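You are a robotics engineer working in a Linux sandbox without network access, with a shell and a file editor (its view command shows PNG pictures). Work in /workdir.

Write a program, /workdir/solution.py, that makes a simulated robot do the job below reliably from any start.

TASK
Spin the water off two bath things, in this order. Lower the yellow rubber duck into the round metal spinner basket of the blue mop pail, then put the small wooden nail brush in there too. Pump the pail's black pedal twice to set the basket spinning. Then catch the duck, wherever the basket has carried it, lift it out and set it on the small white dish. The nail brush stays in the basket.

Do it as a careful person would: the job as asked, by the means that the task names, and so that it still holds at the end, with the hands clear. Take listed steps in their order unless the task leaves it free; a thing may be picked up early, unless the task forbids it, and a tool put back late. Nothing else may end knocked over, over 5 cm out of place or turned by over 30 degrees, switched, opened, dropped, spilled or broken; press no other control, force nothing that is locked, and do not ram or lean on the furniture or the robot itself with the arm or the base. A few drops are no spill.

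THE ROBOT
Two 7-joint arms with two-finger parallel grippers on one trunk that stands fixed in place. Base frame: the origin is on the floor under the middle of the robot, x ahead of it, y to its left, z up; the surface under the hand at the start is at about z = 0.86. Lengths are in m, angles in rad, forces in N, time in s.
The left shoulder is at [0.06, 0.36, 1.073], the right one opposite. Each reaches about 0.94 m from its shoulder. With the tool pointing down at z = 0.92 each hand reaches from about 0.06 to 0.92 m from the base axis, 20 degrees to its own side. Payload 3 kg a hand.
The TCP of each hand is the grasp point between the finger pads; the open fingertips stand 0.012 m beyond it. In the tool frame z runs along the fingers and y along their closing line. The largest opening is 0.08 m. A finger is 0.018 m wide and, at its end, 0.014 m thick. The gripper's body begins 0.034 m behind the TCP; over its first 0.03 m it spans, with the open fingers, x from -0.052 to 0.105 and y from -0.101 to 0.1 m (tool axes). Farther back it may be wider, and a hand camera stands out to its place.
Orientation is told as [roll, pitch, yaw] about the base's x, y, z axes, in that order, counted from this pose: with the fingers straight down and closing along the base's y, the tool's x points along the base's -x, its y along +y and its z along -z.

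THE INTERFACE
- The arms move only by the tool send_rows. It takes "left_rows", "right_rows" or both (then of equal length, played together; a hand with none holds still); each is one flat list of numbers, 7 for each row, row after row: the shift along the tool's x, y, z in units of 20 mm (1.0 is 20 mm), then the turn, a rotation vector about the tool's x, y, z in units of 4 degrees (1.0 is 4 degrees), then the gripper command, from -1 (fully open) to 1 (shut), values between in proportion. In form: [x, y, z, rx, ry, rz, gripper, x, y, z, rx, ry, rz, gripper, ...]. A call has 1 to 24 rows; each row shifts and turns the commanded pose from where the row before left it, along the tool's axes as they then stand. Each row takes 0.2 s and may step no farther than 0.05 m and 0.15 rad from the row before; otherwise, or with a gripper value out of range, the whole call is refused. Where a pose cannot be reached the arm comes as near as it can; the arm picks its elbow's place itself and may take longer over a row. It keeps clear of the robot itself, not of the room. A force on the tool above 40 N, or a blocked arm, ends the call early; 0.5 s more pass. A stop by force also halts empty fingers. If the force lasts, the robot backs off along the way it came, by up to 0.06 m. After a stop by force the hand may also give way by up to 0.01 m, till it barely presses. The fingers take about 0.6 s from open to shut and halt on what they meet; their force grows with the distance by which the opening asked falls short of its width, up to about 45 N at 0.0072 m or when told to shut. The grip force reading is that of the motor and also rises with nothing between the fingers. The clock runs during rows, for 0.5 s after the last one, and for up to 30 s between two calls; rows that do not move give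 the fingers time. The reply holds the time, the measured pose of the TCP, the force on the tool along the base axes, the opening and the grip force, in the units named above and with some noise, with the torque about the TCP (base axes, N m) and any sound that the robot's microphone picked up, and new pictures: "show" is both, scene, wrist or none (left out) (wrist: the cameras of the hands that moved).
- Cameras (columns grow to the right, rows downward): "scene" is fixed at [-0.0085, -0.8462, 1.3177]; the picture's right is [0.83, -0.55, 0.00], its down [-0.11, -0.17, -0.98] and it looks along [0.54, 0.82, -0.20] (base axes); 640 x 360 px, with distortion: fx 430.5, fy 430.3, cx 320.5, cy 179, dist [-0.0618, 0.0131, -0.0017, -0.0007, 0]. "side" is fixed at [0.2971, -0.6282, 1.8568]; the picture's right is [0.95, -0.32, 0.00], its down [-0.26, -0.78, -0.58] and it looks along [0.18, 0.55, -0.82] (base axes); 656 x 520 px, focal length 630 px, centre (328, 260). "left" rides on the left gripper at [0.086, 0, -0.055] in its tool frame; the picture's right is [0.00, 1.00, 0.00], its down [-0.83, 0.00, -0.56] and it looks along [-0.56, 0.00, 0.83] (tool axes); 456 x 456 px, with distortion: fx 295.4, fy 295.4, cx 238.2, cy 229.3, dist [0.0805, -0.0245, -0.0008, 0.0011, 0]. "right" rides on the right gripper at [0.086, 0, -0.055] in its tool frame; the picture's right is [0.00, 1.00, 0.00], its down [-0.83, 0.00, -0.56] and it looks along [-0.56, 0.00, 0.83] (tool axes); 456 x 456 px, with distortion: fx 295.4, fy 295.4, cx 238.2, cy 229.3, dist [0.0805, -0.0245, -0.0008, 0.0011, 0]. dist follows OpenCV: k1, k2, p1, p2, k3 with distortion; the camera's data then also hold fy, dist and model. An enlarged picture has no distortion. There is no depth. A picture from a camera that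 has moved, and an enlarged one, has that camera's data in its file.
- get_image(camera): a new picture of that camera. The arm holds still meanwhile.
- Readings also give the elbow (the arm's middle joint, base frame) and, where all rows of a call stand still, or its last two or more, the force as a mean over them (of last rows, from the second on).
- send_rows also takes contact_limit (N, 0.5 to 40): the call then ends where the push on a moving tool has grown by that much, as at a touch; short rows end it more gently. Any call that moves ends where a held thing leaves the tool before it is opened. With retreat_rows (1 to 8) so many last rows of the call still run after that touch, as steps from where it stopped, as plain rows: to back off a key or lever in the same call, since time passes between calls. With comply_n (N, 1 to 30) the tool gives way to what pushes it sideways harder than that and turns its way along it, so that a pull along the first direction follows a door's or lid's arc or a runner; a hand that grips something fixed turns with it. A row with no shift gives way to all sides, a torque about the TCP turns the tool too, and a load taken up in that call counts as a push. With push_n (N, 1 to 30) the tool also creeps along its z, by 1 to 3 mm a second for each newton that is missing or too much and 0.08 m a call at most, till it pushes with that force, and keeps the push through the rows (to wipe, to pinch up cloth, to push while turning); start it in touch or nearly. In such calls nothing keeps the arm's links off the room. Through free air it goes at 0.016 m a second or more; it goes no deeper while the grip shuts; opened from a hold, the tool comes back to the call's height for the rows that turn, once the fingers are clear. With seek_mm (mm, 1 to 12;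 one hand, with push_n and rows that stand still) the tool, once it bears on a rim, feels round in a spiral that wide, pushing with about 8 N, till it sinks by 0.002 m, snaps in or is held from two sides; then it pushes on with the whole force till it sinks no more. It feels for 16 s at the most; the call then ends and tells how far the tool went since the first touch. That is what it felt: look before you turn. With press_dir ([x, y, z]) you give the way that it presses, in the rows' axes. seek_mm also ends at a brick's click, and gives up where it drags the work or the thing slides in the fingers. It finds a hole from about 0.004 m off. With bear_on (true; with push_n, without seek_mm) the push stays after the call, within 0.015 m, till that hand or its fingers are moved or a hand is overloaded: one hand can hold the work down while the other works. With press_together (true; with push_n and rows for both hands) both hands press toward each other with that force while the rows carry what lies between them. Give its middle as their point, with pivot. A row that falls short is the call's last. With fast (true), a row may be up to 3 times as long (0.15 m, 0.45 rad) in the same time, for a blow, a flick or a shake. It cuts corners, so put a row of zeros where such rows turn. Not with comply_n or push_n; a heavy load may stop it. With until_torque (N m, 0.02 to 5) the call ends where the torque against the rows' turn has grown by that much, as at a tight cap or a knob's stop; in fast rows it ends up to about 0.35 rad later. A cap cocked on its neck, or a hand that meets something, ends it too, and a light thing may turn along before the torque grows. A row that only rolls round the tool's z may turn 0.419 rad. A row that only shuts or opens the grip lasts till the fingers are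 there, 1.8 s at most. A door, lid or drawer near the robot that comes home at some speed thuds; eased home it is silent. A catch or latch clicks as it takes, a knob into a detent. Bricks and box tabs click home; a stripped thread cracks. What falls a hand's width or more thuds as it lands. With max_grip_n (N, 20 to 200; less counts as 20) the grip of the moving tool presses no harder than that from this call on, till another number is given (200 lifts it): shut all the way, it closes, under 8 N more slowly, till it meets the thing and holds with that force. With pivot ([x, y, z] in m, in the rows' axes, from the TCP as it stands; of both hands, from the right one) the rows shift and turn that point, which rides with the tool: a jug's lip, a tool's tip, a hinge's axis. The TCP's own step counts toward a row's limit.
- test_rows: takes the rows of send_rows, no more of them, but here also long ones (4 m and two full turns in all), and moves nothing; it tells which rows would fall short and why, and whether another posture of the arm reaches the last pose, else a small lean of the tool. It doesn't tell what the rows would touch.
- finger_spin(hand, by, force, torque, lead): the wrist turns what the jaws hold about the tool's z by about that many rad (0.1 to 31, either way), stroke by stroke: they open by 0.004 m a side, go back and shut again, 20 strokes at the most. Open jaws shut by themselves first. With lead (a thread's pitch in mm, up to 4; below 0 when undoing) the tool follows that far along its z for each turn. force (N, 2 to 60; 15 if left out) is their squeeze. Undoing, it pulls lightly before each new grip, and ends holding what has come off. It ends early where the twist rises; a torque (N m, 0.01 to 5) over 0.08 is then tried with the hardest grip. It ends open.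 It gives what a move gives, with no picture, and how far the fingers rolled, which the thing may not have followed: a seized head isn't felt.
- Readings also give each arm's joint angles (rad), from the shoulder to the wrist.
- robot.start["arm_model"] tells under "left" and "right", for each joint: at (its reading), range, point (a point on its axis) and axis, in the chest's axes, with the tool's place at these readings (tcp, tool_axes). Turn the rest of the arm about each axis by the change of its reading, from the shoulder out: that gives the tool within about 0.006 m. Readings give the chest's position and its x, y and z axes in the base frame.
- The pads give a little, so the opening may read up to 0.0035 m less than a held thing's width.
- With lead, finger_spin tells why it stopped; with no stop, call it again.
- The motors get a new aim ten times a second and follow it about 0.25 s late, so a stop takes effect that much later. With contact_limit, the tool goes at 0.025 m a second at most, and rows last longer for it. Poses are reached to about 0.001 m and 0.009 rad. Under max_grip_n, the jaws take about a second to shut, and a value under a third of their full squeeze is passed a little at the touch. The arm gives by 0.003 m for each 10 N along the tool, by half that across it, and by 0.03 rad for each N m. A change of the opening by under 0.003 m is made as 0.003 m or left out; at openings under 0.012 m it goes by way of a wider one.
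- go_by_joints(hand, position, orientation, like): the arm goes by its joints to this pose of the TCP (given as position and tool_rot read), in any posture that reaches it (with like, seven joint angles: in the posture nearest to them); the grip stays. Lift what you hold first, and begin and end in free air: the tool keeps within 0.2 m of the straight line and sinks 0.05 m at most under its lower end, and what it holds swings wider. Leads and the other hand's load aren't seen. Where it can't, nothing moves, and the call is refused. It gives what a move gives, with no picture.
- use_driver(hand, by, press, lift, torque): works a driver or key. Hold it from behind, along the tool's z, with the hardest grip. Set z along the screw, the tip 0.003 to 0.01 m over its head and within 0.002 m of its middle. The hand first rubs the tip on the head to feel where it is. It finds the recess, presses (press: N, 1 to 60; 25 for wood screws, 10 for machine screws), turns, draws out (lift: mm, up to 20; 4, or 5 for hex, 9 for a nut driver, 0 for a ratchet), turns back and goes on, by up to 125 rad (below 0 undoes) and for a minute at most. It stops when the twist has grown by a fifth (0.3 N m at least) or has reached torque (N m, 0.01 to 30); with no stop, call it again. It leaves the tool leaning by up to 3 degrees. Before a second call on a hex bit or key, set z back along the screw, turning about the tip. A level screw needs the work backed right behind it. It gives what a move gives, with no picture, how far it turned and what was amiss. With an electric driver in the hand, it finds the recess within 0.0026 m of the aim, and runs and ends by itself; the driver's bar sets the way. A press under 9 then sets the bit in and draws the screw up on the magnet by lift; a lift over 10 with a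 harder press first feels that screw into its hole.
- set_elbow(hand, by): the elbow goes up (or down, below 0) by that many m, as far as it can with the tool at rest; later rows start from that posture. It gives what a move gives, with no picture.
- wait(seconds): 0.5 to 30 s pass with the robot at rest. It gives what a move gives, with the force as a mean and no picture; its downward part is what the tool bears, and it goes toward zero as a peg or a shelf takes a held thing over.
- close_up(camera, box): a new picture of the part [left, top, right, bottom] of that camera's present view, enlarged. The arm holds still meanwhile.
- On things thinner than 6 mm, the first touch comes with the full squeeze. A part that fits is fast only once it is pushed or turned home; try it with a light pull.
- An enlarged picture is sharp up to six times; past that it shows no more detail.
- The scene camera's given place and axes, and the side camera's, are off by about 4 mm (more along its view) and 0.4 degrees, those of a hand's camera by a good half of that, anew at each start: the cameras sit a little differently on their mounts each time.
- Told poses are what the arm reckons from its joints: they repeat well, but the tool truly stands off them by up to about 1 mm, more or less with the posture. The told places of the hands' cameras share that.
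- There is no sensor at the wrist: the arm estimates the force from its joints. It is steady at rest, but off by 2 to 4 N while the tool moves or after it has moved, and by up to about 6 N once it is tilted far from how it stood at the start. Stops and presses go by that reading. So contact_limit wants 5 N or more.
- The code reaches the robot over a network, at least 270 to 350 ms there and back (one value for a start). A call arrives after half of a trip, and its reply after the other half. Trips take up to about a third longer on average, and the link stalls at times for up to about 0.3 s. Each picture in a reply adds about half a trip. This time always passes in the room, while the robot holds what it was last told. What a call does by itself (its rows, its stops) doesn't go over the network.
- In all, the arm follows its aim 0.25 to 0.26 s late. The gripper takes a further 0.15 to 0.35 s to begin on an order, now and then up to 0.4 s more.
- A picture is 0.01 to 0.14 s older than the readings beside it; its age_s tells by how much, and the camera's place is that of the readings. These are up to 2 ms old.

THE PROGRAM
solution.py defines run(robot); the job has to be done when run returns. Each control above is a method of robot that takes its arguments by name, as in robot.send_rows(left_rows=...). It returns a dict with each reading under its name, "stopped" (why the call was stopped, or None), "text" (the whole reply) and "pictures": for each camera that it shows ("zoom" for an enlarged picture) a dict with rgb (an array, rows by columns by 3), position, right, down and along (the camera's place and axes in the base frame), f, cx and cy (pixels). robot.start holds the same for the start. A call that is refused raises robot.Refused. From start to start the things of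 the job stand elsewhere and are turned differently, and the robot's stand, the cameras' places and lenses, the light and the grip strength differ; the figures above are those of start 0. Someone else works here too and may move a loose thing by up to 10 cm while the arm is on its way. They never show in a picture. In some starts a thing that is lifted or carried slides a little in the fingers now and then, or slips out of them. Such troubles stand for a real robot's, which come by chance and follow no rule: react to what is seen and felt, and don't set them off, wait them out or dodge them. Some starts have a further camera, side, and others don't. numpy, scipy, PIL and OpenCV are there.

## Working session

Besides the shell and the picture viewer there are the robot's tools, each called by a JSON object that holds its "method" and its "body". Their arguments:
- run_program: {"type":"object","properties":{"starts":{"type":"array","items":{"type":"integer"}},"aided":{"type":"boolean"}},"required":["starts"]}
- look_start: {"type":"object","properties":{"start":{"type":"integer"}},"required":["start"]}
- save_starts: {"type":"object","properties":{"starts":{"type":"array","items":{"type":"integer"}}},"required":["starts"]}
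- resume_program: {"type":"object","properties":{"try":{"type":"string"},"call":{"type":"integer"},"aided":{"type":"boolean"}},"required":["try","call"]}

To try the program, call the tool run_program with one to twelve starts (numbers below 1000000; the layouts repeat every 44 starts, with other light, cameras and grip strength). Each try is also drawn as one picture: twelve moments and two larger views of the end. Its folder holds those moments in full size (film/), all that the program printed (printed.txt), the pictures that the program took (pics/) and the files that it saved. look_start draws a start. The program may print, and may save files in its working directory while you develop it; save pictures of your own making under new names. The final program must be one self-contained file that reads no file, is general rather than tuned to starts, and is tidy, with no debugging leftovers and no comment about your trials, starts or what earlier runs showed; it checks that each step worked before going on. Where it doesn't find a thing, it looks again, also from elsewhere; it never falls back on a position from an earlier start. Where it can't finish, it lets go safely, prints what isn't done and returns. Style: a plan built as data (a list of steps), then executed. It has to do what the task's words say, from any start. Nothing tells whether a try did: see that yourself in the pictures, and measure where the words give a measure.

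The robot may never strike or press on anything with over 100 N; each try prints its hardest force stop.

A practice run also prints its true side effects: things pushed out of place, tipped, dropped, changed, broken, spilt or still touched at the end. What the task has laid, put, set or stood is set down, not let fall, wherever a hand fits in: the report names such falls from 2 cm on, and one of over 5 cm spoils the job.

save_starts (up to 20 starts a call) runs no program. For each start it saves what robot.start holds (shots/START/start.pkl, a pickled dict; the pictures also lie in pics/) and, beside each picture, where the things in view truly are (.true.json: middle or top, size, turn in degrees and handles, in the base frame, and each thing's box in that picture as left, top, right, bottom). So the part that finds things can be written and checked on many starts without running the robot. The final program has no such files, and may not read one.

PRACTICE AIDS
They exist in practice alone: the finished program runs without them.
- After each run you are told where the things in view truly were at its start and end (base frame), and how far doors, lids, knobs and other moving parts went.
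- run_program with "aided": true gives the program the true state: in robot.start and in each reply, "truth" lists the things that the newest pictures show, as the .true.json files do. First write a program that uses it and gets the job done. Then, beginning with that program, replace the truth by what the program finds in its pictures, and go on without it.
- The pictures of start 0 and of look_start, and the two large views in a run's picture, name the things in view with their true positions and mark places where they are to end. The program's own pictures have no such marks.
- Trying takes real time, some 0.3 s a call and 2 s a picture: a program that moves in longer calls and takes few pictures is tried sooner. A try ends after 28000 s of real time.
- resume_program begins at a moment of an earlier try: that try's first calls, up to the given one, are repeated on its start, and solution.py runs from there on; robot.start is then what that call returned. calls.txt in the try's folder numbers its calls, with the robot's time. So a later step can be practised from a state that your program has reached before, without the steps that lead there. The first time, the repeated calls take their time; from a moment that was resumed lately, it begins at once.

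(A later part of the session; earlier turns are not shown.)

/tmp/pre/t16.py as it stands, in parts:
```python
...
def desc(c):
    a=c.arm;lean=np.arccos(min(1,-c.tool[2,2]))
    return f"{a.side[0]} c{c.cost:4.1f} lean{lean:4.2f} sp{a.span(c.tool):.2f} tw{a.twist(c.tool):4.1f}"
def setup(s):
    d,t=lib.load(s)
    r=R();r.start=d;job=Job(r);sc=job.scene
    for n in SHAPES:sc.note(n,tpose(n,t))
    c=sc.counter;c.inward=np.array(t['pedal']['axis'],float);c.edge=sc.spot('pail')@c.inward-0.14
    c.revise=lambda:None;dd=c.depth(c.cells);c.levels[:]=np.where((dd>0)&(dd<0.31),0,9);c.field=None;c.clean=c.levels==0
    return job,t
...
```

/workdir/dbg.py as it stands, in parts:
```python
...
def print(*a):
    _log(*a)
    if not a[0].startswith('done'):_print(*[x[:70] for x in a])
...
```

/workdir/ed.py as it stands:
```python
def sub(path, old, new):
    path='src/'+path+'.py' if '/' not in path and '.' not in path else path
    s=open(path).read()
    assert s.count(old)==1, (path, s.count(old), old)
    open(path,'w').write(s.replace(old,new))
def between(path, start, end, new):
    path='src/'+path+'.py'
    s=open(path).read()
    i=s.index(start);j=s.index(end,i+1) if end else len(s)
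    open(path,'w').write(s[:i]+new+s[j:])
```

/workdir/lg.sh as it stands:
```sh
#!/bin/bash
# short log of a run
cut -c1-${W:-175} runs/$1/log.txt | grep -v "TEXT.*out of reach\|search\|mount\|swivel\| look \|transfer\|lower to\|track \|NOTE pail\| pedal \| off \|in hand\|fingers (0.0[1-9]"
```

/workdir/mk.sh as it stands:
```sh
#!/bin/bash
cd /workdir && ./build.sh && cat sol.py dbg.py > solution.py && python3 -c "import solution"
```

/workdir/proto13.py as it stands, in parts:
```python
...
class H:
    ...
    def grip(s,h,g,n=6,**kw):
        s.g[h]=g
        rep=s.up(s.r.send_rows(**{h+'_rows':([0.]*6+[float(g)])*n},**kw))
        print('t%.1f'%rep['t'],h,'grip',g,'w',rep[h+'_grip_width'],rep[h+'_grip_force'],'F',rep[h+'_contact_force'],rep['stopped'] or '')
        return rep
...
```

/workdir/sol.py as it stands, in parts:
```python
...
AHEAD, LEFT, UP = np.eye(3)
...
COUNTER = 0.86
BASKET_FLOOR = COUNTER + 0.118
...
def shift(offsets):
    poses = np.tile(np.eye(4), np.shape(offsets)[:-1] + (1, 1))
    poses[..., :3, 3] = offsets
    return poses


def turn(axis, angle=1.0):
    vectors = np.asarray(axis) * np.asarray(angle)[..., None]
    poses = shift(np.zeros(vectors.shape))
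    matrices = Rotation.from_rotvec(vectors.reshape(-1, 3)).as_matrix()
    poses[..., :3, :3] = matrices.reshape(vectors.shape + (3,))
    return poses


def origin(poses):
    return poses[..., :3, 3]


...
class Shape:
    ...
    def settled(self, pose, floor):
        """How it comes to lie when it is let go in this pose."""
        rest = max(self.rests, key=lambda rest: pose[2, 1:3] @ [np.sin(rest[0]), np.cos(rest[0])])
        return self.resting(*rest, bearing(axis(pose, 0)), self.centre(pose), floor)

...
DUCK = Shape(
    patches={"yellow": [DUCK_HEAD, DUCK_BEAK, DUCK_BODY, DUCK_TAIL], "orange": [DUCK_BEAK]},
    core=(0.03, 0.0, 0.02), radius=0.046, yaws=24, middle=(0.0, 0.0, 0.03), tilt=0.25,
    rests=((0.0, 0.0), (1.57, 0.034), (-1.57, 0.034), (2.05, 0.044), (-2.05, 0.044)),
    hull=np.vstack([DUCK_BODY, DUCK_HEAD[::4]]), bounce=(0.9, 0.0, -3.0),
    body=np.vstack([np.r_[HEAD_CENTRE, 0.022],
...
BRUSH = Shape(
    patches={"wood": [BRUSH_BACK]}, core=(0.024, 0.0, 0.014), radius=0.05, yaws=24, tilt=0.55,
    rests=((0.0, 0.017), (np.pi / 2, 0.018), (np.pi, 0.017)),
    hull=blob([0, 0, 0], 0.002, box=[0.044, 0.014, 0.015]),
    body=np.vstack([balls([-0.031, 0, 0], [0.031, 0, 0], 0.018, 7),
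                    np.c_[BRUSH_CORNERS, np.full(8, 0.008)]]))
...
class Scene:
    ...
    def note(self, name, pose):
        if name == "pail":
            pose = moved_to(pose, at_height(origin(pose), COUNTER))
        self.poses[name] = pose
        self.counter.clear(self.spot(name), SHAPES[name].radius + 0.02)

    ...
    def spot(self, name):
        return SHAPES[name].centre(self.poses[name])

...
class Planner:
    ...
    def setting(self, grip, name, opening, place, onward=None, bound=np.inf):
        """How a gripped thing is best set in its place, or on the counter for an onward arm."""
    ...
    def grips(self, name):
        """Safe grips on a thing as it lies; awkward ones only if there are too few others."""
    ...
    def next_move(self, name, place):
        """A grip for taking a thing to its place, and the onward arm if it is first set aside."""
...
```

```bash
cd /workdir; python3 -c "
from ed import *
sub('f_planner','all(grip.cost > 7 for grip in self.grips(name))','all(grip.cost > 4.5 for grip in self.grips(name))')
"; ./mk.sh; cat > t70.py <<'E'
from t16 import *
job,t=setup(31);sc,pl=job.scene,job.planner
print(sc.spot('pail'),sc.spot('brush'),sc.spot('dish'))
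sc.note('pail',shift(np.array([0.73,-0.1,COUNTER])))
sc.note('duck',shift(np.array([0.684,-0.082,BASKET_FLOOR+DUCK.rests[0][1]]))@turn(UP,np.radians(-19)))
sc.note('brush',shift(np.array([0.741,0.23,COUNTER+BRUSH.rests[0][1]]))@turn(UP,np.radians(-14)))
for i in range(4):
    g,aside=pl.next_move('brush','pail')
    st=pl.setting(g,'brush',0.054,'pail',aside)
    print(desc(g),origin(g.held).round(3),'aside',aside and aside.side,'>',desc(st),(origin(st.thing)-sc.spot('pail')).round(3))
    if not aside: pl.misfits.append(g)
    else:
        pl.relays.append(('brush','pail'))
        sc.note('brush',BRUSH.settled(st.thing,COUNTER))
E
python3 t70.py; W=200 ./lg.sh 044_start119 | sed -n 1,70p
```

```text
[ 0.73 -0.1   0.86] [0.673 0.138 0.877] [0.748 0.489 0.86 ]
l c 0.6 lean0.15 sp0.55 tw 1.0 [-0.022 -0.003  0.02 ] aside None > l c 6.2 lean0.30 sp0.70 tw-2.6 [0.019 0.016 0.154]
l c 0.0 lean0.00 sp0.58 tw 0.7 [-0.025  0.     0.016] aside right > l c 2.1 lean0.00 sp0.54 tw 1.6 [-0.05   0.3    0.017]
r c 0.4 lean0.30 sp0.67 tw-1.1 [-0.019  0.     0.023] aside None > r c 3.0 lean0.00 sp0.67 tw-1.1 [ 0.045 -0.011  0.151]
r c 0.9 lean0.30 sp0.67 tw 1.7 [ 0.019 -0.003  0.023] aside None > r c 2.9 lean0.15 sp0.67 tw-0.1 [0.025 0.017 0.153]
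  50.5 #12 NOTE brush (0.674 0.138 0.877) yaw 3 up 1.00 score 0.61 edge 0 0.138
  71.6 #16 NOTE dish (0.750 0.487 0.860) yaw 0 up 1.00 score 0.62 edge 0 0.138
done: find the things
  87.8 #18 NOTE duck (0.804 0.163 0.860) yaw -23 up 1.00 score 0.63 edge 0 0.138
  87.8 #18 MOVE ('duck', 'pail') left c0.8 (0.819 0.158 0.917) head -23 lean 0.21 span 0.67 tw 0.5 op 0.071 aside left held [0.024 0.008 0.054] 9.8s
 124.9 #23  fingers (0.0,) 0.0418 16.8
 127.0 #24  setting left c0.5 (0.755 0.226 0.917) head -15 lean 0.21 span 0.59 tw 0.5 op 0.058 aside left thing [0.012 0.332 0.   ]
 127.0 #24  haul 4:d0.16,r0.33,z0.96 0.0s
 129.4 #25  setting left c0.4 (0.755 0.227 0.917) head -15 lean 0.21 span 0.59 tw 0.5 op 0.058 aside left thing [0.012 0.332 0.   ]
 129.4 #25  haul 2:d0.16,r0.33,z0.96 0.0s
 150.3 #34 NOTE duck (0.739 0.231 0.860) yaw -15 up 1.00 score 0.67 edge 0 0.138
 150.3 #34 MOVE ('duck', 'pail') left c0.3 (0.754 0.227 0.917) head 165 lean 0.15 span 0.59 tw -2.4 op 0.071 aside None held [-0.024 -0.     0.054] 0.9s
 183.2 #40  fingers (0.0,) 0.0422 17.9
 185.3 #41  setting left c1.5 (0.699 -0.085 1.036) head 150 lean 0.15 span 0.68 tw -2.3 op 0.058 aside None thing [-0.043  0.025  0.119]
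 185.3 #41  haul 18:d0.15,r0.27,z0.96 32:d0.12,r0.02,z1.19 0.1s
 199.2 #44  setting left c1.5 (0.699 -0.085 1.036) head 150 lean 0.15 span 0.68 tw -2.3 op 0.058 aside None thing [-0.043  0.025  0.118]
 199.2 #44  haul 5:d0.12,r0.02,z1.19 0.0s
 211.7 #48   STOP stopped in row 2 (left hand): the force on the tool changed by as much as was asked; the commanded pose now li
 226.8 #54 NOTE duck (0.684 -0.082 0.978) yaw -19 up 1.00 score 0.25 edge 0 0.140
done: lower the duck into the basket
 237.4 #56 NOTE brush (0.675 0.137 0.877) yaw -176 up 1.00 score 0.79 edge 0 0.140
 237.4 #56 MOVE ('brush', 'pail') right c0.4 (0.650 0.135 0.893) head 4 lean 0.30 span 0.64 tw -1.6 op 0.058 aside None held [-0.019  0.     0.023] 3.7s
put the brush into the basket: the brush is no longer where it was; trying again
 279.6 #65 NOTE brush (0.724 0.188 0.877) yaw -175 up 1.00 score 0.65 edge 0 0.140
 279.6 #65 MOVE ('brush', 'pail') left c0.1 (0.737 0.189 0.893) head 5 lean 0.00 span 0.61 tw 1.1 op 0.058 aside left held [0.013 0.    0.016] 20.2s
 331.5 #71  fingers (0.0,) 0.0353 23.7
 333.7 #72  setting left c0.1 (0.752 0.197 0.893) head -15 lean 0.00 span 0.62 tw 0.8 op 0.051 aside left thing [0.01  0.301 0.017]
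 333.7 #72  haul 4:d0.16,r0.30,z0.94 0.0s
 336.1 #73  setting left c0.1 (0.751 0.197 0.893) head -15 lean 0.00 span 0.62 tw 0.8 op 0.051 aside left thing [0.01  0.301 0.017]
 336.1 #73  haul 2:d0.16,r0.30,z0.94 0.0s
 337.9 #74   STOP stopped in row 3 (left hand): the held thing left the tool; the commanded pose is now the measured one
put the brush into the basket: the brush slipped out of the fingers; trying again
 351.2 #78 NOTE brush (0.752 0.206 0.877) yaw -179 up 1.00 score 0.77 edge 0 0.140
 351.2 #78 MOVE ('brush', 'pail') left c0.1 (0.777 0.206 0.893) head 1 lean 0.00 span 0.65 tw 1.0 op 0.058 aside left held [0.025 0.    0.016] 16.0s
 395.3 #84  fingers (0.0,) 0.0353 23.3
 397.6 #85  setting left c0.1 (0.766 0.200 0.893) head -0 lean 0.00 span 0.64 tw 1.0 op 0.051 aside left thing [0.01  0.301 0.017]
 397.6 #85  haul 2:d0.18,r0.31,z0.94 0.0s
 399.5 #86  setting left c0.1 (0.765 0.200 0.893) head -0 lean 0.00 span 0.64 tw 1.0 op 0.051 aside left thing [0.01  0.301 0.017]
 399.5 #86  haul 2:d0.18,r0.31,z0.94 0.0s
 422.4 #95 NOTE brush (0.740 0.200 0.877) yaw -1 up 1.00 score 0.84 edge 0 0.140
 422.4 #95 MOVE ('brush', 'pail') left c0.6 (0.715 0.200 0.893) head 14 lean 0.15 span 0.56 tw 1.4 op 0.064 aside None held [-0.022 -0.003  0.02 ] 1.6s
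 447.1 #100  fingers (0.0,) 0.0353 22.9
 449.1 #101   STOP stopped in row 6 (left hand): the held thing left the tool; the commanded pose is now the measured one
put the brush into the basket: stopped in row 6 (left hand): the held thing left the tool; the commanded pose is now the measured one; trying again
 463.7 #105 NOTE brush (0.741 0.210 0.877) yaw -167 up 1.00 score 0.80 edge 0 0.140
 463.7 #105 MOVE ('brush', 'pail') left c0.6 (0.716 0.204 0.893) head 28 lean 0.15 span 0.57 tw 1.6 op 0.064 aside None held [-0.022 -0.003  0.02 ] 1.5s
 494.4 #111  fingers (0.0,) 0.0353 23.8
 496.5 #112  setting left c0.3 (0.715 0.236 0.893) head -15 lean 0.15 span 0.55 tw 0.7 op 0.051 aside left thing [0.01  0.331 0.017]
 496.5 #112  haul 8:d0.13,r0.34,z0.94 0.0s
 499.7 #113  setting left c0.2 (0.715 0.236 0.893) head -15 lean 0.15 span 0.55 tw 0.7 op 0.051 aside left thing [0.01  0.331 0.017]
 499.7 #113  haul 2:d0.13,r0.34,z0.94 0.0s
 523.4 #122 NOTE brush (0.740 0.231 0.877) yaw -14 up 1.00 score 0.86 edge 0 0.140
 523.4 #122 MOVE ('brush', 'pail') left c0.6 (0.716 0.237 0.893) head 1 lean 0.15 span 0.55 tw 1.0 op 0.064 aside None held [-0.022 -0.003  0.02 ] 1.5s
 547.8 #127  fingers (0.0,) 0.0353 23.4
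 549.9 #128  setting left c0.3 (0.715 0.237 0.893) head -15 lean 0.15 span 0.55 tw 0.7 op 0.051 aside left thing [0.01  0.331 0.018]
 549.9 #128  haul 4:d0.12,r0.34,z0.94 0.0s
 552.2 #129  setting left c0.2 (0.714 0.237 0.893) head -15 lean 0.15 span 0.55 tw 0.7 op 0.051 aside left thing [0.01  0.331 0.018]
 552.2 #129  haul 2:d0.12,r0.34,z0.94 0.0s
 575.0 #138 NOTE brush (0.744 0.230 0.877) yaw -13 up 1.00 score 0.74 edge 0 0.140
 575.0 #138 MOVE ('brush', 'pail') left c0.6 (0.720 0.235 0.893) head 2 lean 0.15 span 0.55 tw 1.0 op 0.064 aside None held [-0.022 -0.003  0.02 ] 1.5s
 604.6 #144  fingers (0.0,) 0.0353 23.0
 606.9 #145  setting left c0.3 (0.715 0.237 0.893) head -15 lean 0.15 span 0.55 tw 0.7 op 0.051 aside left thing [0.01  0.331 0.018]
 606.9 #145  haul 4:d0.12,r0.34,z0.94 0.0s
 609.2 #146  setting left c0.2 (0.715 0.236 0.893) head -15 lean 0.15 span 0.55 tw 0.7 op 0.051 aside left thing [0.01  0.331 0.018]
 609.2 #146  haul 2:d0.12,r0.34,z0.94 0.0s
 616.6 #150   STOP stopped in row 2 (left hand): the force on the tool changed by as much as was asked; the commanded pose now li
 633.2 #155 NOTE brush (0.741 0.230 0.877) yaw -14 up 1.00 score 0.88 edge 0 0.140
 633.2 #155 MOVE ('brush', 'pail') left c0.6 (0.716 0.236 0.893) head 1 lean 0.15 span 0.55 tw 1.0 op 0.064 aside None held [-0.022 -0.003  0.02 ] 1.5s
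 657.9 #160  fingers (0.0,) 0.0353 22.6
 660.2 #161  setting left c0.3 (0.715 0.237 0.893) head -15 lean 0.15 span 0.55 tw 0.7 op 0.051 aside left thing [0.01  0.331 0.018]
```

{"method": "run_program", "body": {"starts": [123,124,125,126,127,128,129,130,131,132,133,134]}}

```text
start 123: the program ran to its end; ended at 414 s after 106 calls; force stops 0; side effects: none; picture: runs/048_start123/film.png
truly, at the start (base frame, m): rubber duck middle [0.552, 0.06, 0.898], turned -54.0 degrees; mop spinner basket top [0.48, -0.15, 0.978], turned 1.0 degrees; nail brush middle [0.399, 0.121, 0.877], turned -106.0 degrees; mop pail pedal middle [0.48, -0.367, 0.956], turned to -0.0 degrees (shut 0.0, open 42.0); tablet dish middle [0.447, 0.342, 0.867], turned -99.0 degrees; mop spinner basket middle [0.48, -0.15, 1.001], turned to 1.3 degrees (shut 0.0, open 360.0); toothbrush button middle [0.658, 0.15, 0.945], slid to -0.0 (shut 0.0, open 0.004); toothbrush button middle [0.658, 0.22, 0.945], slid to -0.0 (shut 0.0, open 0.004); electric toothbrush middle [0.675, 0.15, 0.966], turned -90.0 degrees; electric toothbrush middle [0.675, 0.22, 0.966], turned -90.0 degrees
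truly, at the end (base frame, m): rubber duck middle [0.451, 0.343, 0.902], turned -89.0 degrees; mop spinner basket top [0.479, -0.151, 0.978], turned -178.0 degrees; nail brush middle [0.513, -0.109, 0.995], turned 24.0 degrees; mop pail pedal middle [0.481, -0.368, 0.956], turned to -0.0 degrees (shut 0.0, open 42.0); tablet dish middle [0.447, 0.342, 0.867], turned -99.0 degrees; cleaning tablet middle [0.43, 0.59, 0.863], turned -90.0 degrees; small jug middle [0.498, -0.793, 0.908], turned -150.0 degrees
truly, parts that move: mop pail pedal turns from 0 (shut) to 42 (open) degrees: -0 at the start, -0 to 40.4 on the way, -0 at the end; mop spinner basket turns from 0 (shut) to 360 (open) degrees: 1.3 at the start, 0.8 to 1448.7 on the way, 1448.7 at the end; toothbrush button slides from 0 (shut) to 4 (open) mm: -0 at the start, -0 to -0 on the way, -0 at the end; brush washer switch slides from 0 (shut) to 14 (open) mm: 0 at the start, 0 to 0 on the way, 0 at the end; steriliser start button slides from 0 (shut) to 4 (open) mm: -0 at the start, -0 to -0 on the way, -0 at the end; charger contact bridge turns from 0 (shut) to 115 (open) degrees: 115 at the start, 115 to 115 on the way, 115 at the end; nail polish drawer slides from 0 (shut) to 370 (open) mm: 0 at the start, 0 to 0 on the way, 0 at the end; brush washer disc turns from 0 (shut) to 360 (open) degrees: -0 at the start, -0 to -0 on the way, -0 at the end
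set the duck on the dish: stopped in row 5 (right hand): the held thin

start 124: the program ran to its end; ended at 391 s after 102 calls; force stops 0; side effects: none; picture: runs/048_start124/film.png
truly, at the start (base frame, m): rubber duck middle [0.553, 0.311, 0.898], turned -138.0 degrees; mop spinner basket top [0.58, -0.15, 0.978], turned 1.0 degrees; nail brush middle [0.566, 0.065, 0.877], turned 7.0 degrees; mop pail pedal middle [0.58, -0.367, 0.956], turned to -0.0 degrees (shut 0.0, open 42.0); tablet dish middle [0.518, 0.163, 0.867], turned 98.0 degrees; mop spinner basket middle [0.58, -0.15, 1.001], turned to 1.3 degrees (shut 0.0, open 360.0); spin mop pail middle [0.58, -0.16, 0.98], turned 0.0 degrees
truly, at the end (base frame, m): rubber duck middle [0.513, 0.156, 0.902], turned 45.0 degrees; mop spinner basket top [0.58, -0.15, 0.978], turned -13.0 degrees; nail brush middle [0.591, -0.141, 0.995], turned -67.0 degrees; mop pail pedal middle [0.581, -0.367, 0.956], turned to -0.0 degrees (shut 0.0, open 42.0); tablet dish middle [0.518, 0.163, 0.867], turned 98.0 degrees; cleaning tablet middle [0.53, 0.59, 0.863], turned -90.0 degrees; cleaning tablet middle [0.53, 0.65, 0.863], turned -90.0 degrees
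truly, parts that move: mop pail pedal turns from 0 (shut) to 42 (open) degrees: -0 at the start, -0 to 41.7 on the way, -0 at the end; mop spinner basket turns from 0 (shut) to 360 (open) degrees: 1.3 at the start, 0.6 to 3949.2 on the way, 3946.7 at the end; toothbrush button slides from 0 (shut) to 4 (open) mm: -0 at the start, -0 to -0 on the way, -0 at the end; brush washer switch slides from 0 (shut) to 14 (open) mm: 0 at the start, 0 to 0 on the way, 0 at the end; ultrasonic start button slides from 0 (shut) to 4 (open) mm: -0 at the start, -0 to -0 on the way, -0 at the end; steriliser start button slides from 0 (shut) to 4 (open) mm: -0 at the start, -0 to -0 on the way, -0 at the end; nail polish drawer slides from 0 (shut) to 370 (open) mm: 0 at the start, 0 to 0 on the way, 0 at the end; battery drawer slides from 0 (shut) to 370 (open) mm: 0 at the start, 0 to 0 on the way, 0 at the end

start 125: the program ran to its end; ended at 448 s after 116 calls; force stops 0; side effects: none; picture: runs/048_start125/film.png
truly, at the start (base frame, m): rubber duck middle [0.447, 0.199, 0.898], turned 3.0 degrees; mop spinner basket top [0.53, -0.1, 0.978], turned 1.0 degrees; nail brush middle [0.511, 0.1, 0.877], turned 27.0 degrees; mop pail pedal middle [0.53, -0.317, 0.956], turned to -0.0 degrees (shut 0.0, open 42.0); tablet dish middle [0.519, 0.345, 0.867], turned 128.0 degrees; mop spinner basket middle [0.53, -0.1, 1.001], turned to 1.3 degrees (shut 0.0, open 360.0)
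truly, at the end (base frame, m): rubber duck middle [0.519, 0.344, 0.902], turned 75.0 degrees; mop spinner basket top [0.53, -0.1, 0.978], turned 41.0 degrees; nail brush middle [0.542, -0.095, 0.995], turned -73.0 degrees; mop pail pedal middle [0.53, -0.317, 0.956], turned to -0.0 degrees (shut 0.0, open 42.0); tablet dish middle [0.519, 0.345, 0.867], turned 128.0 degrees; cleaning tablet middle [0.48, 0.64, 0.863], turned -90.0 degrees; small jug middle [0.548, -0.743, 0.908], turned -150.0 degrees
truly, parts that move: mop pail pedal turns from 0 (shut) to 42 (open) degrees: -0 at the start, -0 to 42 on the way, -0 at the end; mop spinner basket turns from 0 (shut) to 360 (open) degrees: 1.3 at the start, 1.2 to 4000.8 on the way, 4000.8 at the end; brush washer switch slides from 0 (shut) to 14 (open) mm: 0 at the start, 0 to 0 on the way, 0 at the end; toothbrush button slides from 0 (shut) to 4 (open) mm: -0 at the start, -0 to -0 on the way, -0 at the end; nail polish drawer slides from 0 (shut) to 370 (open) mm: 0 at the start, 0 to 0 on the way, 0 at the end; battery drawer slides from 0 (shut) to 370 (open) mm: 0 at the start, 0 to 0 on the way, 0 at the end; brush washer disc turns from 0 (shut) to 360 (open) degrees: -0 at the start, -0 to -0 on the way, -0 at the end; charger contact bridge turns from 0 (shut) to 115 (open) degrees: 115 at the start, 115 to 115 on the way, 115 at the end
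put the brush into the basket: the hand met something on its way down;

start 126: the program ran to its end; ended at 421 s after 107 calls; force stops 0; side effects: none; picture: runs/048_start126/film.png
truly, at the start (base frame, m): rubber duck middle [0.545, 0.128, 0.898], turned 90.0 degrees; mop spinner basket top [0.48, -0.15, 0.978], turned 1.0 degrees; nail brush middle [0.424, 0.169, 0.877], turned 53.0 degrees; mop pail pedal middle [0.48, -0.367, 0.956], turned to -0.0 degrees (shut 0.0, open 42.0); tablet dish middle [0.47, 0.428, 0.867], turned 20.0 degrees; mop spinner basket middle [0.48, -0.15, 1.001], turned to 1.3 degrees (shut 0.0, open 360.0); toothbrush button middle [0.658, 0.22, 0.945], slid to -0.0 (shut 0.0, open 0.004); electric toothbrush middle [0.675, 0.22, 0.966], turned -90.0 degrees; toothbrush button middle [0.658, 0.15, 0.945], slid to -0.0 (shut 0.0, open 0.004); electric toothbrush middle [0.675, 0.15, 0.966], turned -90.0 degrees; steriliser start button middle [0.766, 0.325, 0.923], slid to -0.0 (shut 0.0, open 0.004); retainer cup middle [0.67, 0.33, 0.888], turned -90.0 degrees; spin mop pail middle [0.48, -0.16, 0.98], turned 0.0 degrees; deodorant bottle middle [1.015, 0.304, 1.312], turned -110.0 degrees; eye drops bottle middle [1.016, 0.221, 1.312], turned -64.0 degrees
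truly, at the end (base frame, m): rubber duck middle [0.47, 0.427, 0.902], turned 46.0 degrees; mop spinner basket top [0.48, -0.15, 0.978], turned 55.0 degrees; nail brush middle [0.495, -0.077, 0.995], turned -10.0 degrees; mop pail pedal middle [0.481, -0.367, 0.956], turned to -0.0 degrees (shut 0.0, open 42.0); tablet dish middle [0.47, 0.428, 0.867], turned 20.0 degrees; cleaning tablet middle [0.43, 0.59, 0.863], turned -90.0 degrees; cleaning tablet middle [0.43, 0.65, 0.863], turned -90.0 degrees; small jug middle [0.498, -0.793, 0.908], turned -150.0 degrees; water jug middle [0.505, 0.82, 0.93], turned 180.0 degrees
truly, parts that move: mop pail pedal turns from 0 (shut) to 42 (open) degrees: -0 at the start, -0 to 41.5 on the way, -0 at the end; mop spinner basket turns from 0 (shut) to 360 (open) degrees: 1.3 at the start, 1.1 to 4018.7 on the way, 4014.6 at the end; toothbrush button slides from 0 (shut) to 4 (open) mm: -0 at the start, -0 to -0 on the way, -0 at the end; steriliser start button slides from 0 (shut) to 4 (open) mm: -0 at the start, -0 to -0 on the way, -0 at the end; brush washer switch slides from 0 (shut) to 14 (open) mm: 0 at the start, 0 to 0 on the way, 0 at the end; charger contact bridge turns from 0 (shut) to 115 (open) degrees: 115 at the start, 115 to 115 on the way, 115 at the end; nail polish drawer slides from 0 (shut) to 370 (open) mm: 0 at the start, 0 to 0 on the way, 0 at the end; battery drawer slides from 0 (shut) to 370 (open) mm: 0 at the start, 0 to 0 on the way, 0 at the end

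start 127: the program ran to its end; ended at 508 s after 134 calls; force stops 0; side effects: none; picture: runs/048_start127/film.png
truly, at the start (base frame, m): rubber duck middle [0.782, 0.089, 0.898], turned 45.0 degrees; mop spinner basket top [0.68, -0.15, 0.978], turned 1.0 degrees; nail brush middle [0.669, 0.165, 0.877], turned 126.0 degrees; mop pail pedal middle [0.68, -0.367, 0.956], turned to -0.0 degrees (shut 0.0, open 42.0); tablet dish middle [0.727, 0.477, 0.867], turned -69.0 degrees; mop spinner basket middle [0.68, -0.15, 1.001], turned to 1.3 degrees (shut 0.0, open 360.0); spin mop pail middle [0.68, -0.16, 0.98], turned 0.0 degrees; toothbrush button middle [0.858, 0.22, 0.945], slid to -0.0 (shut 0.0, open 0.004)
truly, at the end (base frame, m): rubber duck middle [0.726, 0.479, 0.902], turned 144.0 degrees; mop spinner basket top [0.68, -0.15, 0.978], turned 77.0 degrees; nail brush middle [0.754, -0.138, 0.995], turned -81.0 degrees; mop pail pedal middle [0.68, -0.367, 0.956], turned to -0.0 degrees (shut 0.0, open 42.0); tablet dish middle [0.727, 0.477, 0.867], turned -69.0 degrees
truly, parts that move: mop pail pedal turns from 0 (shut) to 42 (open) degrees: -0 at the start, -0 to 38.3 on the way, -0 at the end; mop spinner basket turns from 0 (shut) to 360 (open) degrees: 1.3 at the start, 1.1 to 4036.7 on the way, 4036.7 at the end; toothbrush button slides from 0 (shut) to 4 (open) mm: -0 at the start, -0 to -0 on the way, -0 at the end; brush washer switch slides from 0 (shut) to 14 (open) mm: 0 at the start, 0 to 0 on the way, 0 at the end; steriliser start button slides from 0 (shut) to 4 (open) mm: -0 at the start, -0 to -0 on the way, -0 at the end; ultrasonic start button slides from 0 (shut) to 4 (open) mm: -0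 at the start, -0 to -0 on the way, -0 at the end; charger contact bridge turns from 0 (shut) to 115 (open) degrees: 115 at the start, 115 to 115 on the way, 115 at the end; nail polish drawer slides from 0 (shut) to 370 (open) mm: 0 at the start, 0 to 0 on the way, 0 at the end

start 128: the program ran to its end; ended at 491 s after 121 calls; force stops 0; side effects: none; picture: runs/048_start128/film.png
truly, at the start (base frame, m): rubber duck middle [0.615, -0.501, 0.898], turned 151.0 degrees; mop spinner basket top [0.41, -0.622, 0.978], turned -44.0 degrees; nail brush middle [0.528, -0.445, 0.877], turned -144.0 degrees; mop pail pedal middle [0.257, -0.776, 0.956], turned to -0.0 degrees (shut 0.0, open 42.0); tablet dish middle [0.719, -0.231, 0.867], turned 39.0 degrees; mop spinner basket middle [0.41, -0.622, 1.001], turned to 1.3 degrees (shut 0.0, open 360.0); spin mop pail middle [0.403, -0.629, 0.98], turned -45.0 degrees
truly, at the end (base frame, m): rubber duck middle [0.721, -0.231, 0.902], turned -89.0 degrees; mop spinner basket top [0.409, -0.622, 0.978], turned 130.0 degrees; nail brush middle [0.372, -0.651, 0.995], turned -156.0 degrees; mop pail pedal middle [0.257, -0.776, 0.956], turned to -0.0 degrees (shut 0.0, open 42.0); tablet dish middle [0.719, -0.231, 0.867], turned 39.0 degrees; mop spinner basket middle [0.409, -0.622, 1.001], turned to 3774.6 degrees (shut 0.0, open 360.0); spin mop pail middle [0.403, -0.629, 0.98], turned -45.0 degrees
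truly, parts that move: mop pail pedal turns from 0 (shut) to 42 (open) degrees: -0 at the start, -0 to 38.9 on the way, -0 at the end; mop spinner basket turns from 0 (shut) to 360 (open) degrees: 1.3 at the start, 0.9 to 1511.8 on the way, 1511.8 at the end; brush washer switch slides from 0 (shut) to 14 (open) mm: 0 at the start, 0 to 0 on the way, 0 at the end; toothbrush button slides from 0 (shut) to 4 (open) mm: -0 at the start, -0 to -0 on the way, -0 at the end; steriliser start button slides from 0 (shut) to 4 (open) mm: -0 at the start, -0 to -0 on the way, -0 at the end; charger contact bridge turns from 0 (shut) to 115 (open) degrees: 115 at the start, 115 to 115 on the way, 115 at the end; nail polish drawer slides from 0 (shut) to 370 (open) mm: 0 at the start, 0 to 0 on the way, 0 at the end; battery drawer slides from 0 (shut) to 370 (open) mm: 0 at the start, 0 to 0 on the way, 0 at the end
lower the duck into the basket: stopped in row 6 (right hand): the hel
put the brush into the basket: stopped in row 6 (right hand): the held
put the brush into the basket: the brush slipped out of the fingers; t

start 129: the program ran to its end; ended at 449 s after 115 calls; force stops 0; side effects: none; picture: runs/048_start129/film.png
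truly, at the start (base frame, m): rubber duck middle [0.699, 0.201, 0.898], turned 51.0 degrees; mop spinner basket top [0.68, -0.1, 0.978], turned 1.0 degrees; nail brush middle [0.597, 0.323, 0.877], turned -115.0 degrees; mop pail pedal middle [0.68, -0.317, 0.956], turned to -0.0 degrees (shut 0.0, open 42.0); tablet dish middle [0.736, 0.366, 0.867], turned 29.0 degrees; mop spinner basket middle [0.68, -0.1, 1.001], turned to 1.3 degrees (shut 0.0, open 360.0); spin mop pail middle [0.68, -0.11, 0.98], turned 0.0 degrees
truly, at the end (base frame, m): rubber duck middle [0.728, 0.367, 0.902], turned -152.0 degrees; mop spinner basket top [0.679, -0.1, 0.978], turned -159.0 degrees; nail brush middle [0.628, -0.107, 0.995], turned -2.0 degrees; mop pail pedal middle [0.683, -0.317, 0.956], turned to -0.0 degrees (shut 0.0, open 42.0); tablet dish middle [0.736, 0.366, 0.867], turned 29.0 degrees; rings box drawer middle [0.28, -0.997, 1.451], slid to 0.0 (shut 0.0, open 0.125)
truly, parts that move: mop pail pedal turns from 0 (shut) to 42 (open) degrees: -0 at the start, -0 to 38 on the way, -0 at the end; mop spinner basket turns from 0 (shut) to 360 (open) degrees: 1.3 at the start, 0.6 to 1495.5 on the way, 1495.5 at the end; rings box drawer slides from 0 (shut) to 125 (open) mm: 0 at the start, 0 to 0 on the way, 0 at the end; toothbrush button slides from 0 (shut) to 4 (open) mm: -0 at the start, -0 to -0 on the way, -0 at the end; brush washer switch slides from 0 (shut) to 14 (open) mm: 0 at the start, 0 to 0 on the way, 0 at the end; steriliser start button slides from 0 (shut) to 4 (open) mm: -0 at the start, -0 to -0 on the way, -0 at the end; steriliser lid turns from 0 (shut) to 100 (open) degrees: -0 at the start, -0 to -0 on the way, -0 at the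 end; nail polish drawer slides from 0 (shut) to 370 (open) mm: 0 at the start, 0 to 0 on the way, 0 at the end
put the brush into the basket: the brush is no longer where it was; tr

start 130: the program ran to its end; ended at 652 s after 158 calls; force stops 0; side effects: none; picture: runs/048_start130/film.png
truly, at the start (base frame, m): rubber duck middle [0.716, 0.118, 0.898], turned -159.0 degrees; mop spinner basket top [0.73, -0.15, 0.978], turned 1.0 degrees; nail brush middle [0.637, 0.33, 0.877], turned -53.0 degrees; mop pail pedal middle [0.73, -0.367, 0.956], turned to -0.0 degrees (shut 0.0, open 42.0); tablet dish middle [0.797, 0.366, 0.867], turned -78.0 degrees; mop spinner basket middle [0.73, -0.15, 1.001], turned to 1.3 degrees (shut 0.0, open 360.0)
truly, at the end (base frame, m): rubber duck middle [0.799, 0.367, 0.902], turned 170.0 degrees; mop spinner basket top [0.73, -0.15, 0.978], turned 135.0 degrees; nail brush middle [0.72, -0.086, 0.996], turned -174.0 degrees; mop pail pedal middle [0.73, -0.367, 0.956], turned to -0.0 degrees (shut 0.0, open 42.0); tablet dish middle [0.797, 0.366, 0.867], turned -78.0 degrees
truly, parts that move: mop pail pedal turns from 0 (shut) to 42 (open) degrees: -0 at the start, -0 to 39.2 on the way, -0 at the end; mop spinner basket turns from 0 (shut) to 360 (open) degrees: 1.3 at the start, -17.7 to 4095.3 on the way, 4095.3 at the end; toothbrush button slides from 0 (shut) to 4 (open) mm: -0 at the start, -0 to -0 on the way, -0 at the end; steriliser start button slides from 0 (shut) to 4 (open) mm: -0 at the start, -0 to -0 on the way, -0 at the end; steriliser lid turns from 0 (shut) to 100 (open) degrees: -0 at the start, -0 to -0 on the way, -0 at the end; nail polish drawer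 slides from 0 (shut) to 370 (open) mm: 0 at the start, 0 to 0 on the way, 0 at the end; brush washer switch slides from 0 (shut) to 14 (open) mm: 0 at the start, 0 to 0 on the way, 0 at the end; brush washer disc turns from 0 (shut) to 360 (open) degrees: -0 at the start, -0 to -0 on the way, -0 at the end
lower the duck into the basket: the duck slipped out of the fingers; t
put the brush into the basket: the brush slipped out of the fingers; t
put the brush into the basket: the fingers didn't close well on the br

start 131: the program ran to its end; ended at 416 s after 108 calls; force stops 0; side effects: none; picture: runs/048_start131/film.png
truly, at the start (base frame, m): rubber duck middle [0.751, 0.309, 0.898], turned 156.0 degrees; mop spinner basket top [0.73, -0.1, 0.978], turned 1.0 degrees; nail brush middle [0.64, 0.143, 0.877], turned -143.0 degrees; mop pail pedal middle [0.73, -0.317, 0.956], turned to -0.0 degrees (shut 0.0, open 42.0); tablet dish middle [0.675, 0.456, 0.867], turned 90.0 degrees; mop spinner basket middle [0.73, -0.1, 1.001], turned to 1.3 degrees (shut 0.0, open 360.0)
truly, at the end (base frame, m): rubber duck middle [0.675, 0.455, 0.902], turned 107.0 degrees; mop spinner basket top [0.73, -0.1, 0.978], turned 68.0 degrees; nail brush middle [0.8, -0.111, 0.995], turned -101.0 degrees; mop pail pedal middle [0.73, -0.317, 0.956], turned to -0.0 degrees (shut 0.0, open 42.0); tablet dish middle [0.675, 0.456, 0.867], turned 90.0 degrees
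truly, parts that move: mop pail pedal turns from 0 (shut) to 42 (open) degrees: -0 at the start, -0 to 41.1 on the way, -0 at the end; mop spinner basket turns from 0 (shut) to 360 (open) degrees: 1.3 at the start, -0 to 4028 on the way, 4027.4 at the end; toothbrush button slides from 0 (shut) to 4 (open) mm: -0 at the start, -0 to -0 on the way, -0 at the end; brush washer switch slides from 0 (shut) to 14 (open) mm: 0 at the start, 0 to 0 on the way, 0 at the end; polish mixer cup turns from 0 (shut) to 360 (open) degrees: -0 at the start, -0 to -0 on the way, -0 at the end; steriliser start button slides from 0 (shut) to 4 (open) mm: -0 at the start, -0 to -0 on the way, -0 at the end; steriliser lid turns from 0 (shut) to 100 (open) degrees: -0 at the start, -0 to -0 on the way, -0 at the end; nail polish drawer slides from 0 (shut) to 370 (open) mm: 0 at the start, 0 to 0 on the way, 0 at the end

start 132: the program ran to its end; ended at 406 s after 103 calls; force stops 0; side effects: none; picture: runs/048_start132/film.png
truly, at the start (base frame, m): rubber duck middle [0.445, 0.009, 0.898], turned 42.0 degrees; mop spinner basket top [0.53, -0.2, 0.978], turned 1.0 degrees; nail brush middle [0.465, 0.137, 0.877], turned -25.0 degrees; mop pail pedal middle [0.53, -0.417, 0.956], turned to -0.0 degrees (shut 0.0, open 42.0); tablet dish middle [0.58, 0.383, 0.867], turned -99.0 degrees; mop spinner basket middle [0.53, -0.2, 1.001], turned to 1.3 degrees (shut 0.0, open 360.0); toothbrush button middle [0.708, 0.17, 0.945], slid to -0.0 (shut 0.0, open 0.004); toothbrush button middle [0.708, 0.1, 0.945], slid to -0.0 (shut 0.0, open 0.004); electric toothbrush middle [0.725, 0.17, 0.966], turned -90.0 degrees; electric toothbrush middle [0.725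, 0.1, 0.966], turned -90.0 degrees
truly, at the end (base frame, m): rubber duck middle [0.576, 0.384, 0.902], turned 154.0 degrees; mop spinner basket top [0.529, -0.201, 0.978], turned 68.0 degrees; nail brush middle [0.52, -0.152, 0.995], turned -73.0 degrees; mop pail pedal middle [0.532, -0.417, 0.956], turned to -0.0 degrees (shut 0.0, open 42.0); tablet dish middle [0.58, 0.383, 0.867], turned -99.0 degrees; cleaning tablet middle [0.48, 0.54, 0.863], turned -90.0 degrees; water jug middle [0.555, 0.77, 0.93], turned 180.0 degrees
truly, parts that move: mop pail pedal turns from 0 (shut) to 42 (open) degrees: -0 at the start, -0 to 40.9 on the way, -0 at the end; mop spinner basket turns from 0 (shut) to 360 (open) degrees: 1.3 at the start, 1.3 to 2.2 on the way, 2.2 at the end; toothbrush button slides from 0 (shut) to 4 (open) mm: -0 at the start, -0 to -0 on the way, -0 at the end; brush washer switch slides from 0 (shut) to 14 (open) mm: 0 at the start, 0 to 0 on the way, 0 at the end; polish mixer cup turns from 0 (shut) to 360 (open) degrees: -0 at the start, -0 to -0 on the way, -0 at the end; steriliser start button slides from 0 (shut) to 4 (open) mm: -0 at the start, -0 to -0 on the way, -0 at the end; steriliser lid turns from 0 (shut) to 100 (open) degrees: -0 at the start, -0 to -0 on the way, -0 at the end; ultrasonic start button slides from 0 (shut) to 4 (open) mm: -0 at the start, -0 to -0 on the way, -0 at the end

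start 133: the program ran to its end; ended at 465 s after 121 calls; force stops 0; side effects: none; picture: runs/048_start133/film.png
truly, at the start (base frame, m): rubber duck middle [0.441, 0.127, 0.898], turned 32.0 degrees; mop spinner basket top [0.53, -0.2, 0.978], turned 1.0 degrees; nail brush middle [0.568, 0.301, 0.877], turned 14.0 degrees; mop pail pedal middle [0.53, -0.417, 0.956], turned to -0.0 degrees (shut 0.0, open 42.0); tablet dish middle [0.604, 0.419, 0.867], turned -178.0 degrees; mop spinner basket middle [0.53, -0.2, 1.001], turned to 1.3 degrees (shut 0.0, open 360.0); spin mop pail middle [0.53, -0.21, 0.98], turned 0.0 degrees; toothbrush button middle [0.708, 0.17, 0.945], slid to -0.0 (shut 0.0, open 0.004); toothbrush button middle [0.708, 0.1, 0.945], slid to -0.0 (shut 0.0, open 0.004); electric toothbrush middle [0.725, 0.17, 0.966], turned -90.0 degrees; electric toothbrush middle [0.725, 0.1, 0.966], turned -90.0 degrees
truly, at the end (base frame, m): rubber duck middle [0.606, 0.419, 0.902], turned -179.0 degrees; mop spinner basket top [0.529, -0.201, 0.978], turned 104.0 degrees; nail brush middle [0.489, -0.166, 0.995], turned 167.0 degrees; mop pail pedal middle [0.531, -0.417, 0.956], turned to -0.0 degrees (shut 0.0, open 42.0); tablet dish middle [0.604, 0.419, 0.867], turned -178.0 degrees; cleaning tablet middle [0.48, 0.6, 0.863], turned -90.0 degrees; cleaning tablet middle [0.48, 0.54, 0.863], turned -90.0 degrees; water jug middle [0.555, 0.77, 0.93], turned 180.0 degrees
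truly, parts that move: mop pail pedal turns from 0 (shut) to 42 (open) degrees: -0 at the start, -0 to 41.7 on the way, -0 at the end; mop spinner basket turns from 0 (shut) to 360 (open) degrees: 1.3 at the start, 1.1 to 1610.9 on the way, 1610.9 at the end; toothbrush button slides from 0 (shut) to 4 (open) mm: -0 at the start, -0 to -0 on the way, -0 at the end; brush washer switch slides from 0 (shut) to 14 (open) mm: 0 at the start, 0 to 0 on the way, 0 at the end; steriliser start button slides from 0 (shut) to 4 (open) mm: -0 at the start, -0 to -0 on the way, -0 at the end; ultrasonic start button slides from 0 (shut) to 4 (open) mm: -0 at the start, -0 to -0 on the way, -0 at the end; steriliser lid turns from 0 (shut) to 100 (open) degrees: -0 at the start, -0 to -0 on the way, -0 at the end; nail polish drawer slides from 0 (shut) to 370 (open) mm: 0 at the start, 0 to 0 on the way, 0 at the end
lower the duck into the basket: the duck is no longer where it was; tr
set the duck on the dish: the duck slipped out of the fingers; trying

start 134: the program ran to its end; ended at 447 s after 117 calls; force stops 0; side effects: none; picture: runs/048_start134/film.png
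truly, at the start (base frame, m): rubber duck middle [0.525, 0.139, 0.898], turned 89.0 degrees; mop spinner basket top [0.53, -0.1, 0.978], turned 1.0 degrees; nail brush middle [0.435, 0.103, 0.877], turned -94.0 degrees; mop pail pedal middle [0.53, -0.317, 0.956], turned to -0.0 degrees (shut 0.0, open 42.0); tablet dish middle [0.492, 0.354, 0.867], turned 80.0 degrees; mop spinner basket middle [0.53, -0.1, 1.001], turned to 1.3 degrees (shut 0.0, open 360.0); spin mop pail middle [0.53, -0.11, 0.98], turned 0.0 degrees; gel polish middle [0.72, -0.24, 0.895], turned -90.0 degrees; powder brush middle [0.7, -0.079, 0.875], turned -90.0 degrees
truly, at the end (base frame, m): rubber duck middle [0.494, 0.354, 0.902], turned -27.0 degrees; mop spinner basket top [0.529, -0.101, 0.978], turned -144.0 degrees; nail brush middle [0.546, -0.174, 0.995], turned 13.0 degrees; mop pail pedal middle [0.532, -0.317, 0.956], turned to -0.0 degrees (shut 0.0, open 42.0); tablet dish middle [0.492, 0.354, 0.867], turned 80.0 degrees; cleaning tablet middle [0.48, 0.64, 0.863], turned -90.0 degrees; small jug middle [0.548, -0.743, 0.908], turned -150.0 degrees
truly, parts that move: mop pail pedal turns from 0 (shut) to 42 (open) degrees: -0 at the start, -0 to 41.4 on the way, -0 at the end; mop spinner basket turns from 0 (shut) to 360 (open) degrees: 1.3 at the start, 0.9 to 1539 on the way, 1539 at the end; brush washer switch slides from 0 (shut) to 14 (open) mm: 0 at the start, 0 to 0 on the way, 0 at the end; toothbrush button slides from 0 (shut) to 4 (open) mm: -0 at the start, -0 to -0 on the way, -0 at the end; ultrasonic start button slides from 0 (shut) to 4 (open) mm: -0 at the start, -0 to -0 on the way, -0 at the end; steriliser start button slides from 0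 (shut) to 4 (open) mm: -0 at the start, -0 to -0 on the way, -0 at the end; charger contact bridge turns from 0 (shut) to 115 (open) degrees: 115 at the start, 115 to 115 on the way, 115 at the end; brush washer disc turns from 0 (shut) to 360 (open) degrees: -0 at the start, -0 to -0 on the way, -0 at the end
lower the duck into the basket: the duck slipped out of the fingers; t
```

```bash
cd /workdir; W=190 ./lg.sh 048_start132 | grep -A30 "done: put the brush" | head -45; cat runs/048_start132/printed.txt | tail -5; for s in 123 125 128 130 133; do echo == $s; grep -h "trying again\|STOP" runs/048_start$s/log.txt | cut -c1-150; done
```

```text
done: put the brush into the basket
 246.4 #59 NOTE duck (0.493 -0.232 0.978) yaw 29 up 1.00 score 0.52 edge 0 0.140
 246.4 #59 NOTE brush (0.560 -0.169 0.995) yaw 44 up 1.00 score 0.44 edge 0 0.140
 260.5 #61 PRESS right c2.4 (0.529 -0.450 0.981) head 90 lean 0.45 span 0.43 tw 1.4 op 0.000
 267.1 #63   elbow right [0.012, -0.18, -0.384, 1.967, 0.353, 1.503, -1.981] [0.0788, -0.3908, 1.398]
 302.2 #75 NOTE duck (0.530 -0.255 0.978) yaw 101 up 1.00 score 0.19 edge 0 0.138
 302.2 #75 NOTE brush (0.520 -0.153 0.995) yaw 110 up 1.00 score 0.31 edge 0 0.138
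 302.2 #75 NOTE duck (0.530 -0.255 0.978) yaw 101 up 1.00 score 0.19 edge 0 0.138
 302.2 #75 MOVE ('duck', 'dish') left c0.6 (0.527 -0.238 1.035) head -94 lean 0.15 span 0.67 tw -0.0 op 0.071 aside None held [-0.007  0.004  0.059] 1.4s
 327.8 #79   elbow right [-0.815, -0.609, 0.021, 2.19, 0.012, 1.559, -0.007] [-0.016, -0.2761, 1.379]
 337.7 #82   elbow left [0.6, 0.672, 0.499, 0.894, -0.216, 1.491, -0.649] [0.247, 0.1841, 1.275]
 349.8 #85  fingers (0.0,) 0.0422 17.8
 351.8 #86  setting left c0.7 (0.567 0.386 0.924) head -30 lean 0.30 span 0.38 tw -0.2 op 0.058 aside None thing [-0.002  0.001  0.005]
 351.8 #86  haul 25:d0.15,r0.20,z0.97 10:d0.18,r0.59,z0.97 0.1s
 362.4 #89  setting left c0.7 (0.566 0.387 0.923) head -30 lean 0.30 span 0.38 tw -0.2 op 0.057 aside None thing [-0.001  0.001  0.005]
 362.4 #89  haul 2:d0.18,r0.59,z0.97 0.0s
 365.4 #91   elbow left [-0.264, -0.052, 0.201, 2.505, 0.405, 0.468, -0.935] [0.1261, 0.361, 1.3929]
 369.5 #93   STOP stopped in row 2 (left hand): the force on the tool changed by as much as was asked; the commanded pose now li
 383.1 #98 NOTE duck (0.576 0.383 0.864) yaw 153 up 1.00 score 0.49 edge 0 0.148
done: set the duck on the dish
 395.4 #100 NOTE brush (0.521 -0.153 0.995) yaw -72 up 1.00 score 0.47 edge 0 0.148
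done: leave the brush in the basket
 406.1 #103   elbow left [-0.532, -0.625, -0.178, 2.197, -0.101, 1.559, 0.108] [-0.05, 0.312, 1.377]
done: take the hands away
 406.1 #103 END cpu 64 spin None
== 123
 307.2 #75   STOP stopped in row 5 (right hand): the held thing left the tool; the commanded pose is now the measured one
set the duck on the dish: stopped in row 5 (right hand): the held thing left the tool; the commanded pose is now the measured one; trying again
== 125
 123.6 #28   STOP stopped in row 2 (right hand): the force on the tool changed by as much as was asked; the commanded pose now l
 168.2 #39   STOP stopped in row 3 (right hand): the force on the tool changed by as much as was asked; the commanded pose now l
put the brush into the basket: the hand met something on its way down; trying again
== 128
  95.0 #18   STOP stopped in row 6 (right hand): the held thing left the tool; the commanded pose is now the measured one
lower the duck into the basket: stopped in row 6 (right hand): the held thing left the tool; the commanded pose is now the measured one; trying again
 221.5 #49   STOP stopped in row 6 (right hand): the held thing left the tool; the commanded pose is now the measured one
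put the brush into the basket: stopped in row 6 (right hand): the held thing left the tool; the commanded pose is now the measured one; trying again
 268.2 #60   STOP stopped in row 3 (right hand): the held thing left the tool; the commanded pose is now the measured one
put the brush into the basket: the brush slipped out of the fingers; trying again
 460.3 #112   STOP stopped in row 2 (right hand): the force on the tool changed by as much as was asked; the commanded pose now l
== 130
 115.6 #24   STOP stopped in row 16 (left hand): the held thing left the tool; the commanded pose is now the measured one
lower the duck into the basket: the duck slipped out of the fingers; trying again
 270.6 #61   STOP stopped in row 4 (left hand): the held thing left the tool; the commanded pose is now the measured one
put the brush into the basket: the brush slipped out of the fingers; trying again
 318.8 #69   STOP stopped in row 3 (left hand): the force on the tool changed by as much as was asked; the commanded pose now li
put the brush into the basket: the fingers didn't close well on the brush; trying again
 388.8 #85   STOP stopped in row 2 (left hand): the force on the tool changed by as much as was asked; the commanded pose now li
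 470.8 #107   STOP stopped in row 2 (right hand): the force on the tool changed by as much as was asked; the commanded pose now l
 610.6 #146   STOP stopped in row 2 (left hand): the force on the tool changed by as much as was asked; the commanded pose now li
== 133
lower the duck into the basket: the duck is no longer where it was; trying again
 370.8 #94   STOP stopped in row 3 (left hand): the held thing left the tool; the commanded pose is now the measured one
set the duck on the dish: the duck slipped out of the fingers; trying again
```

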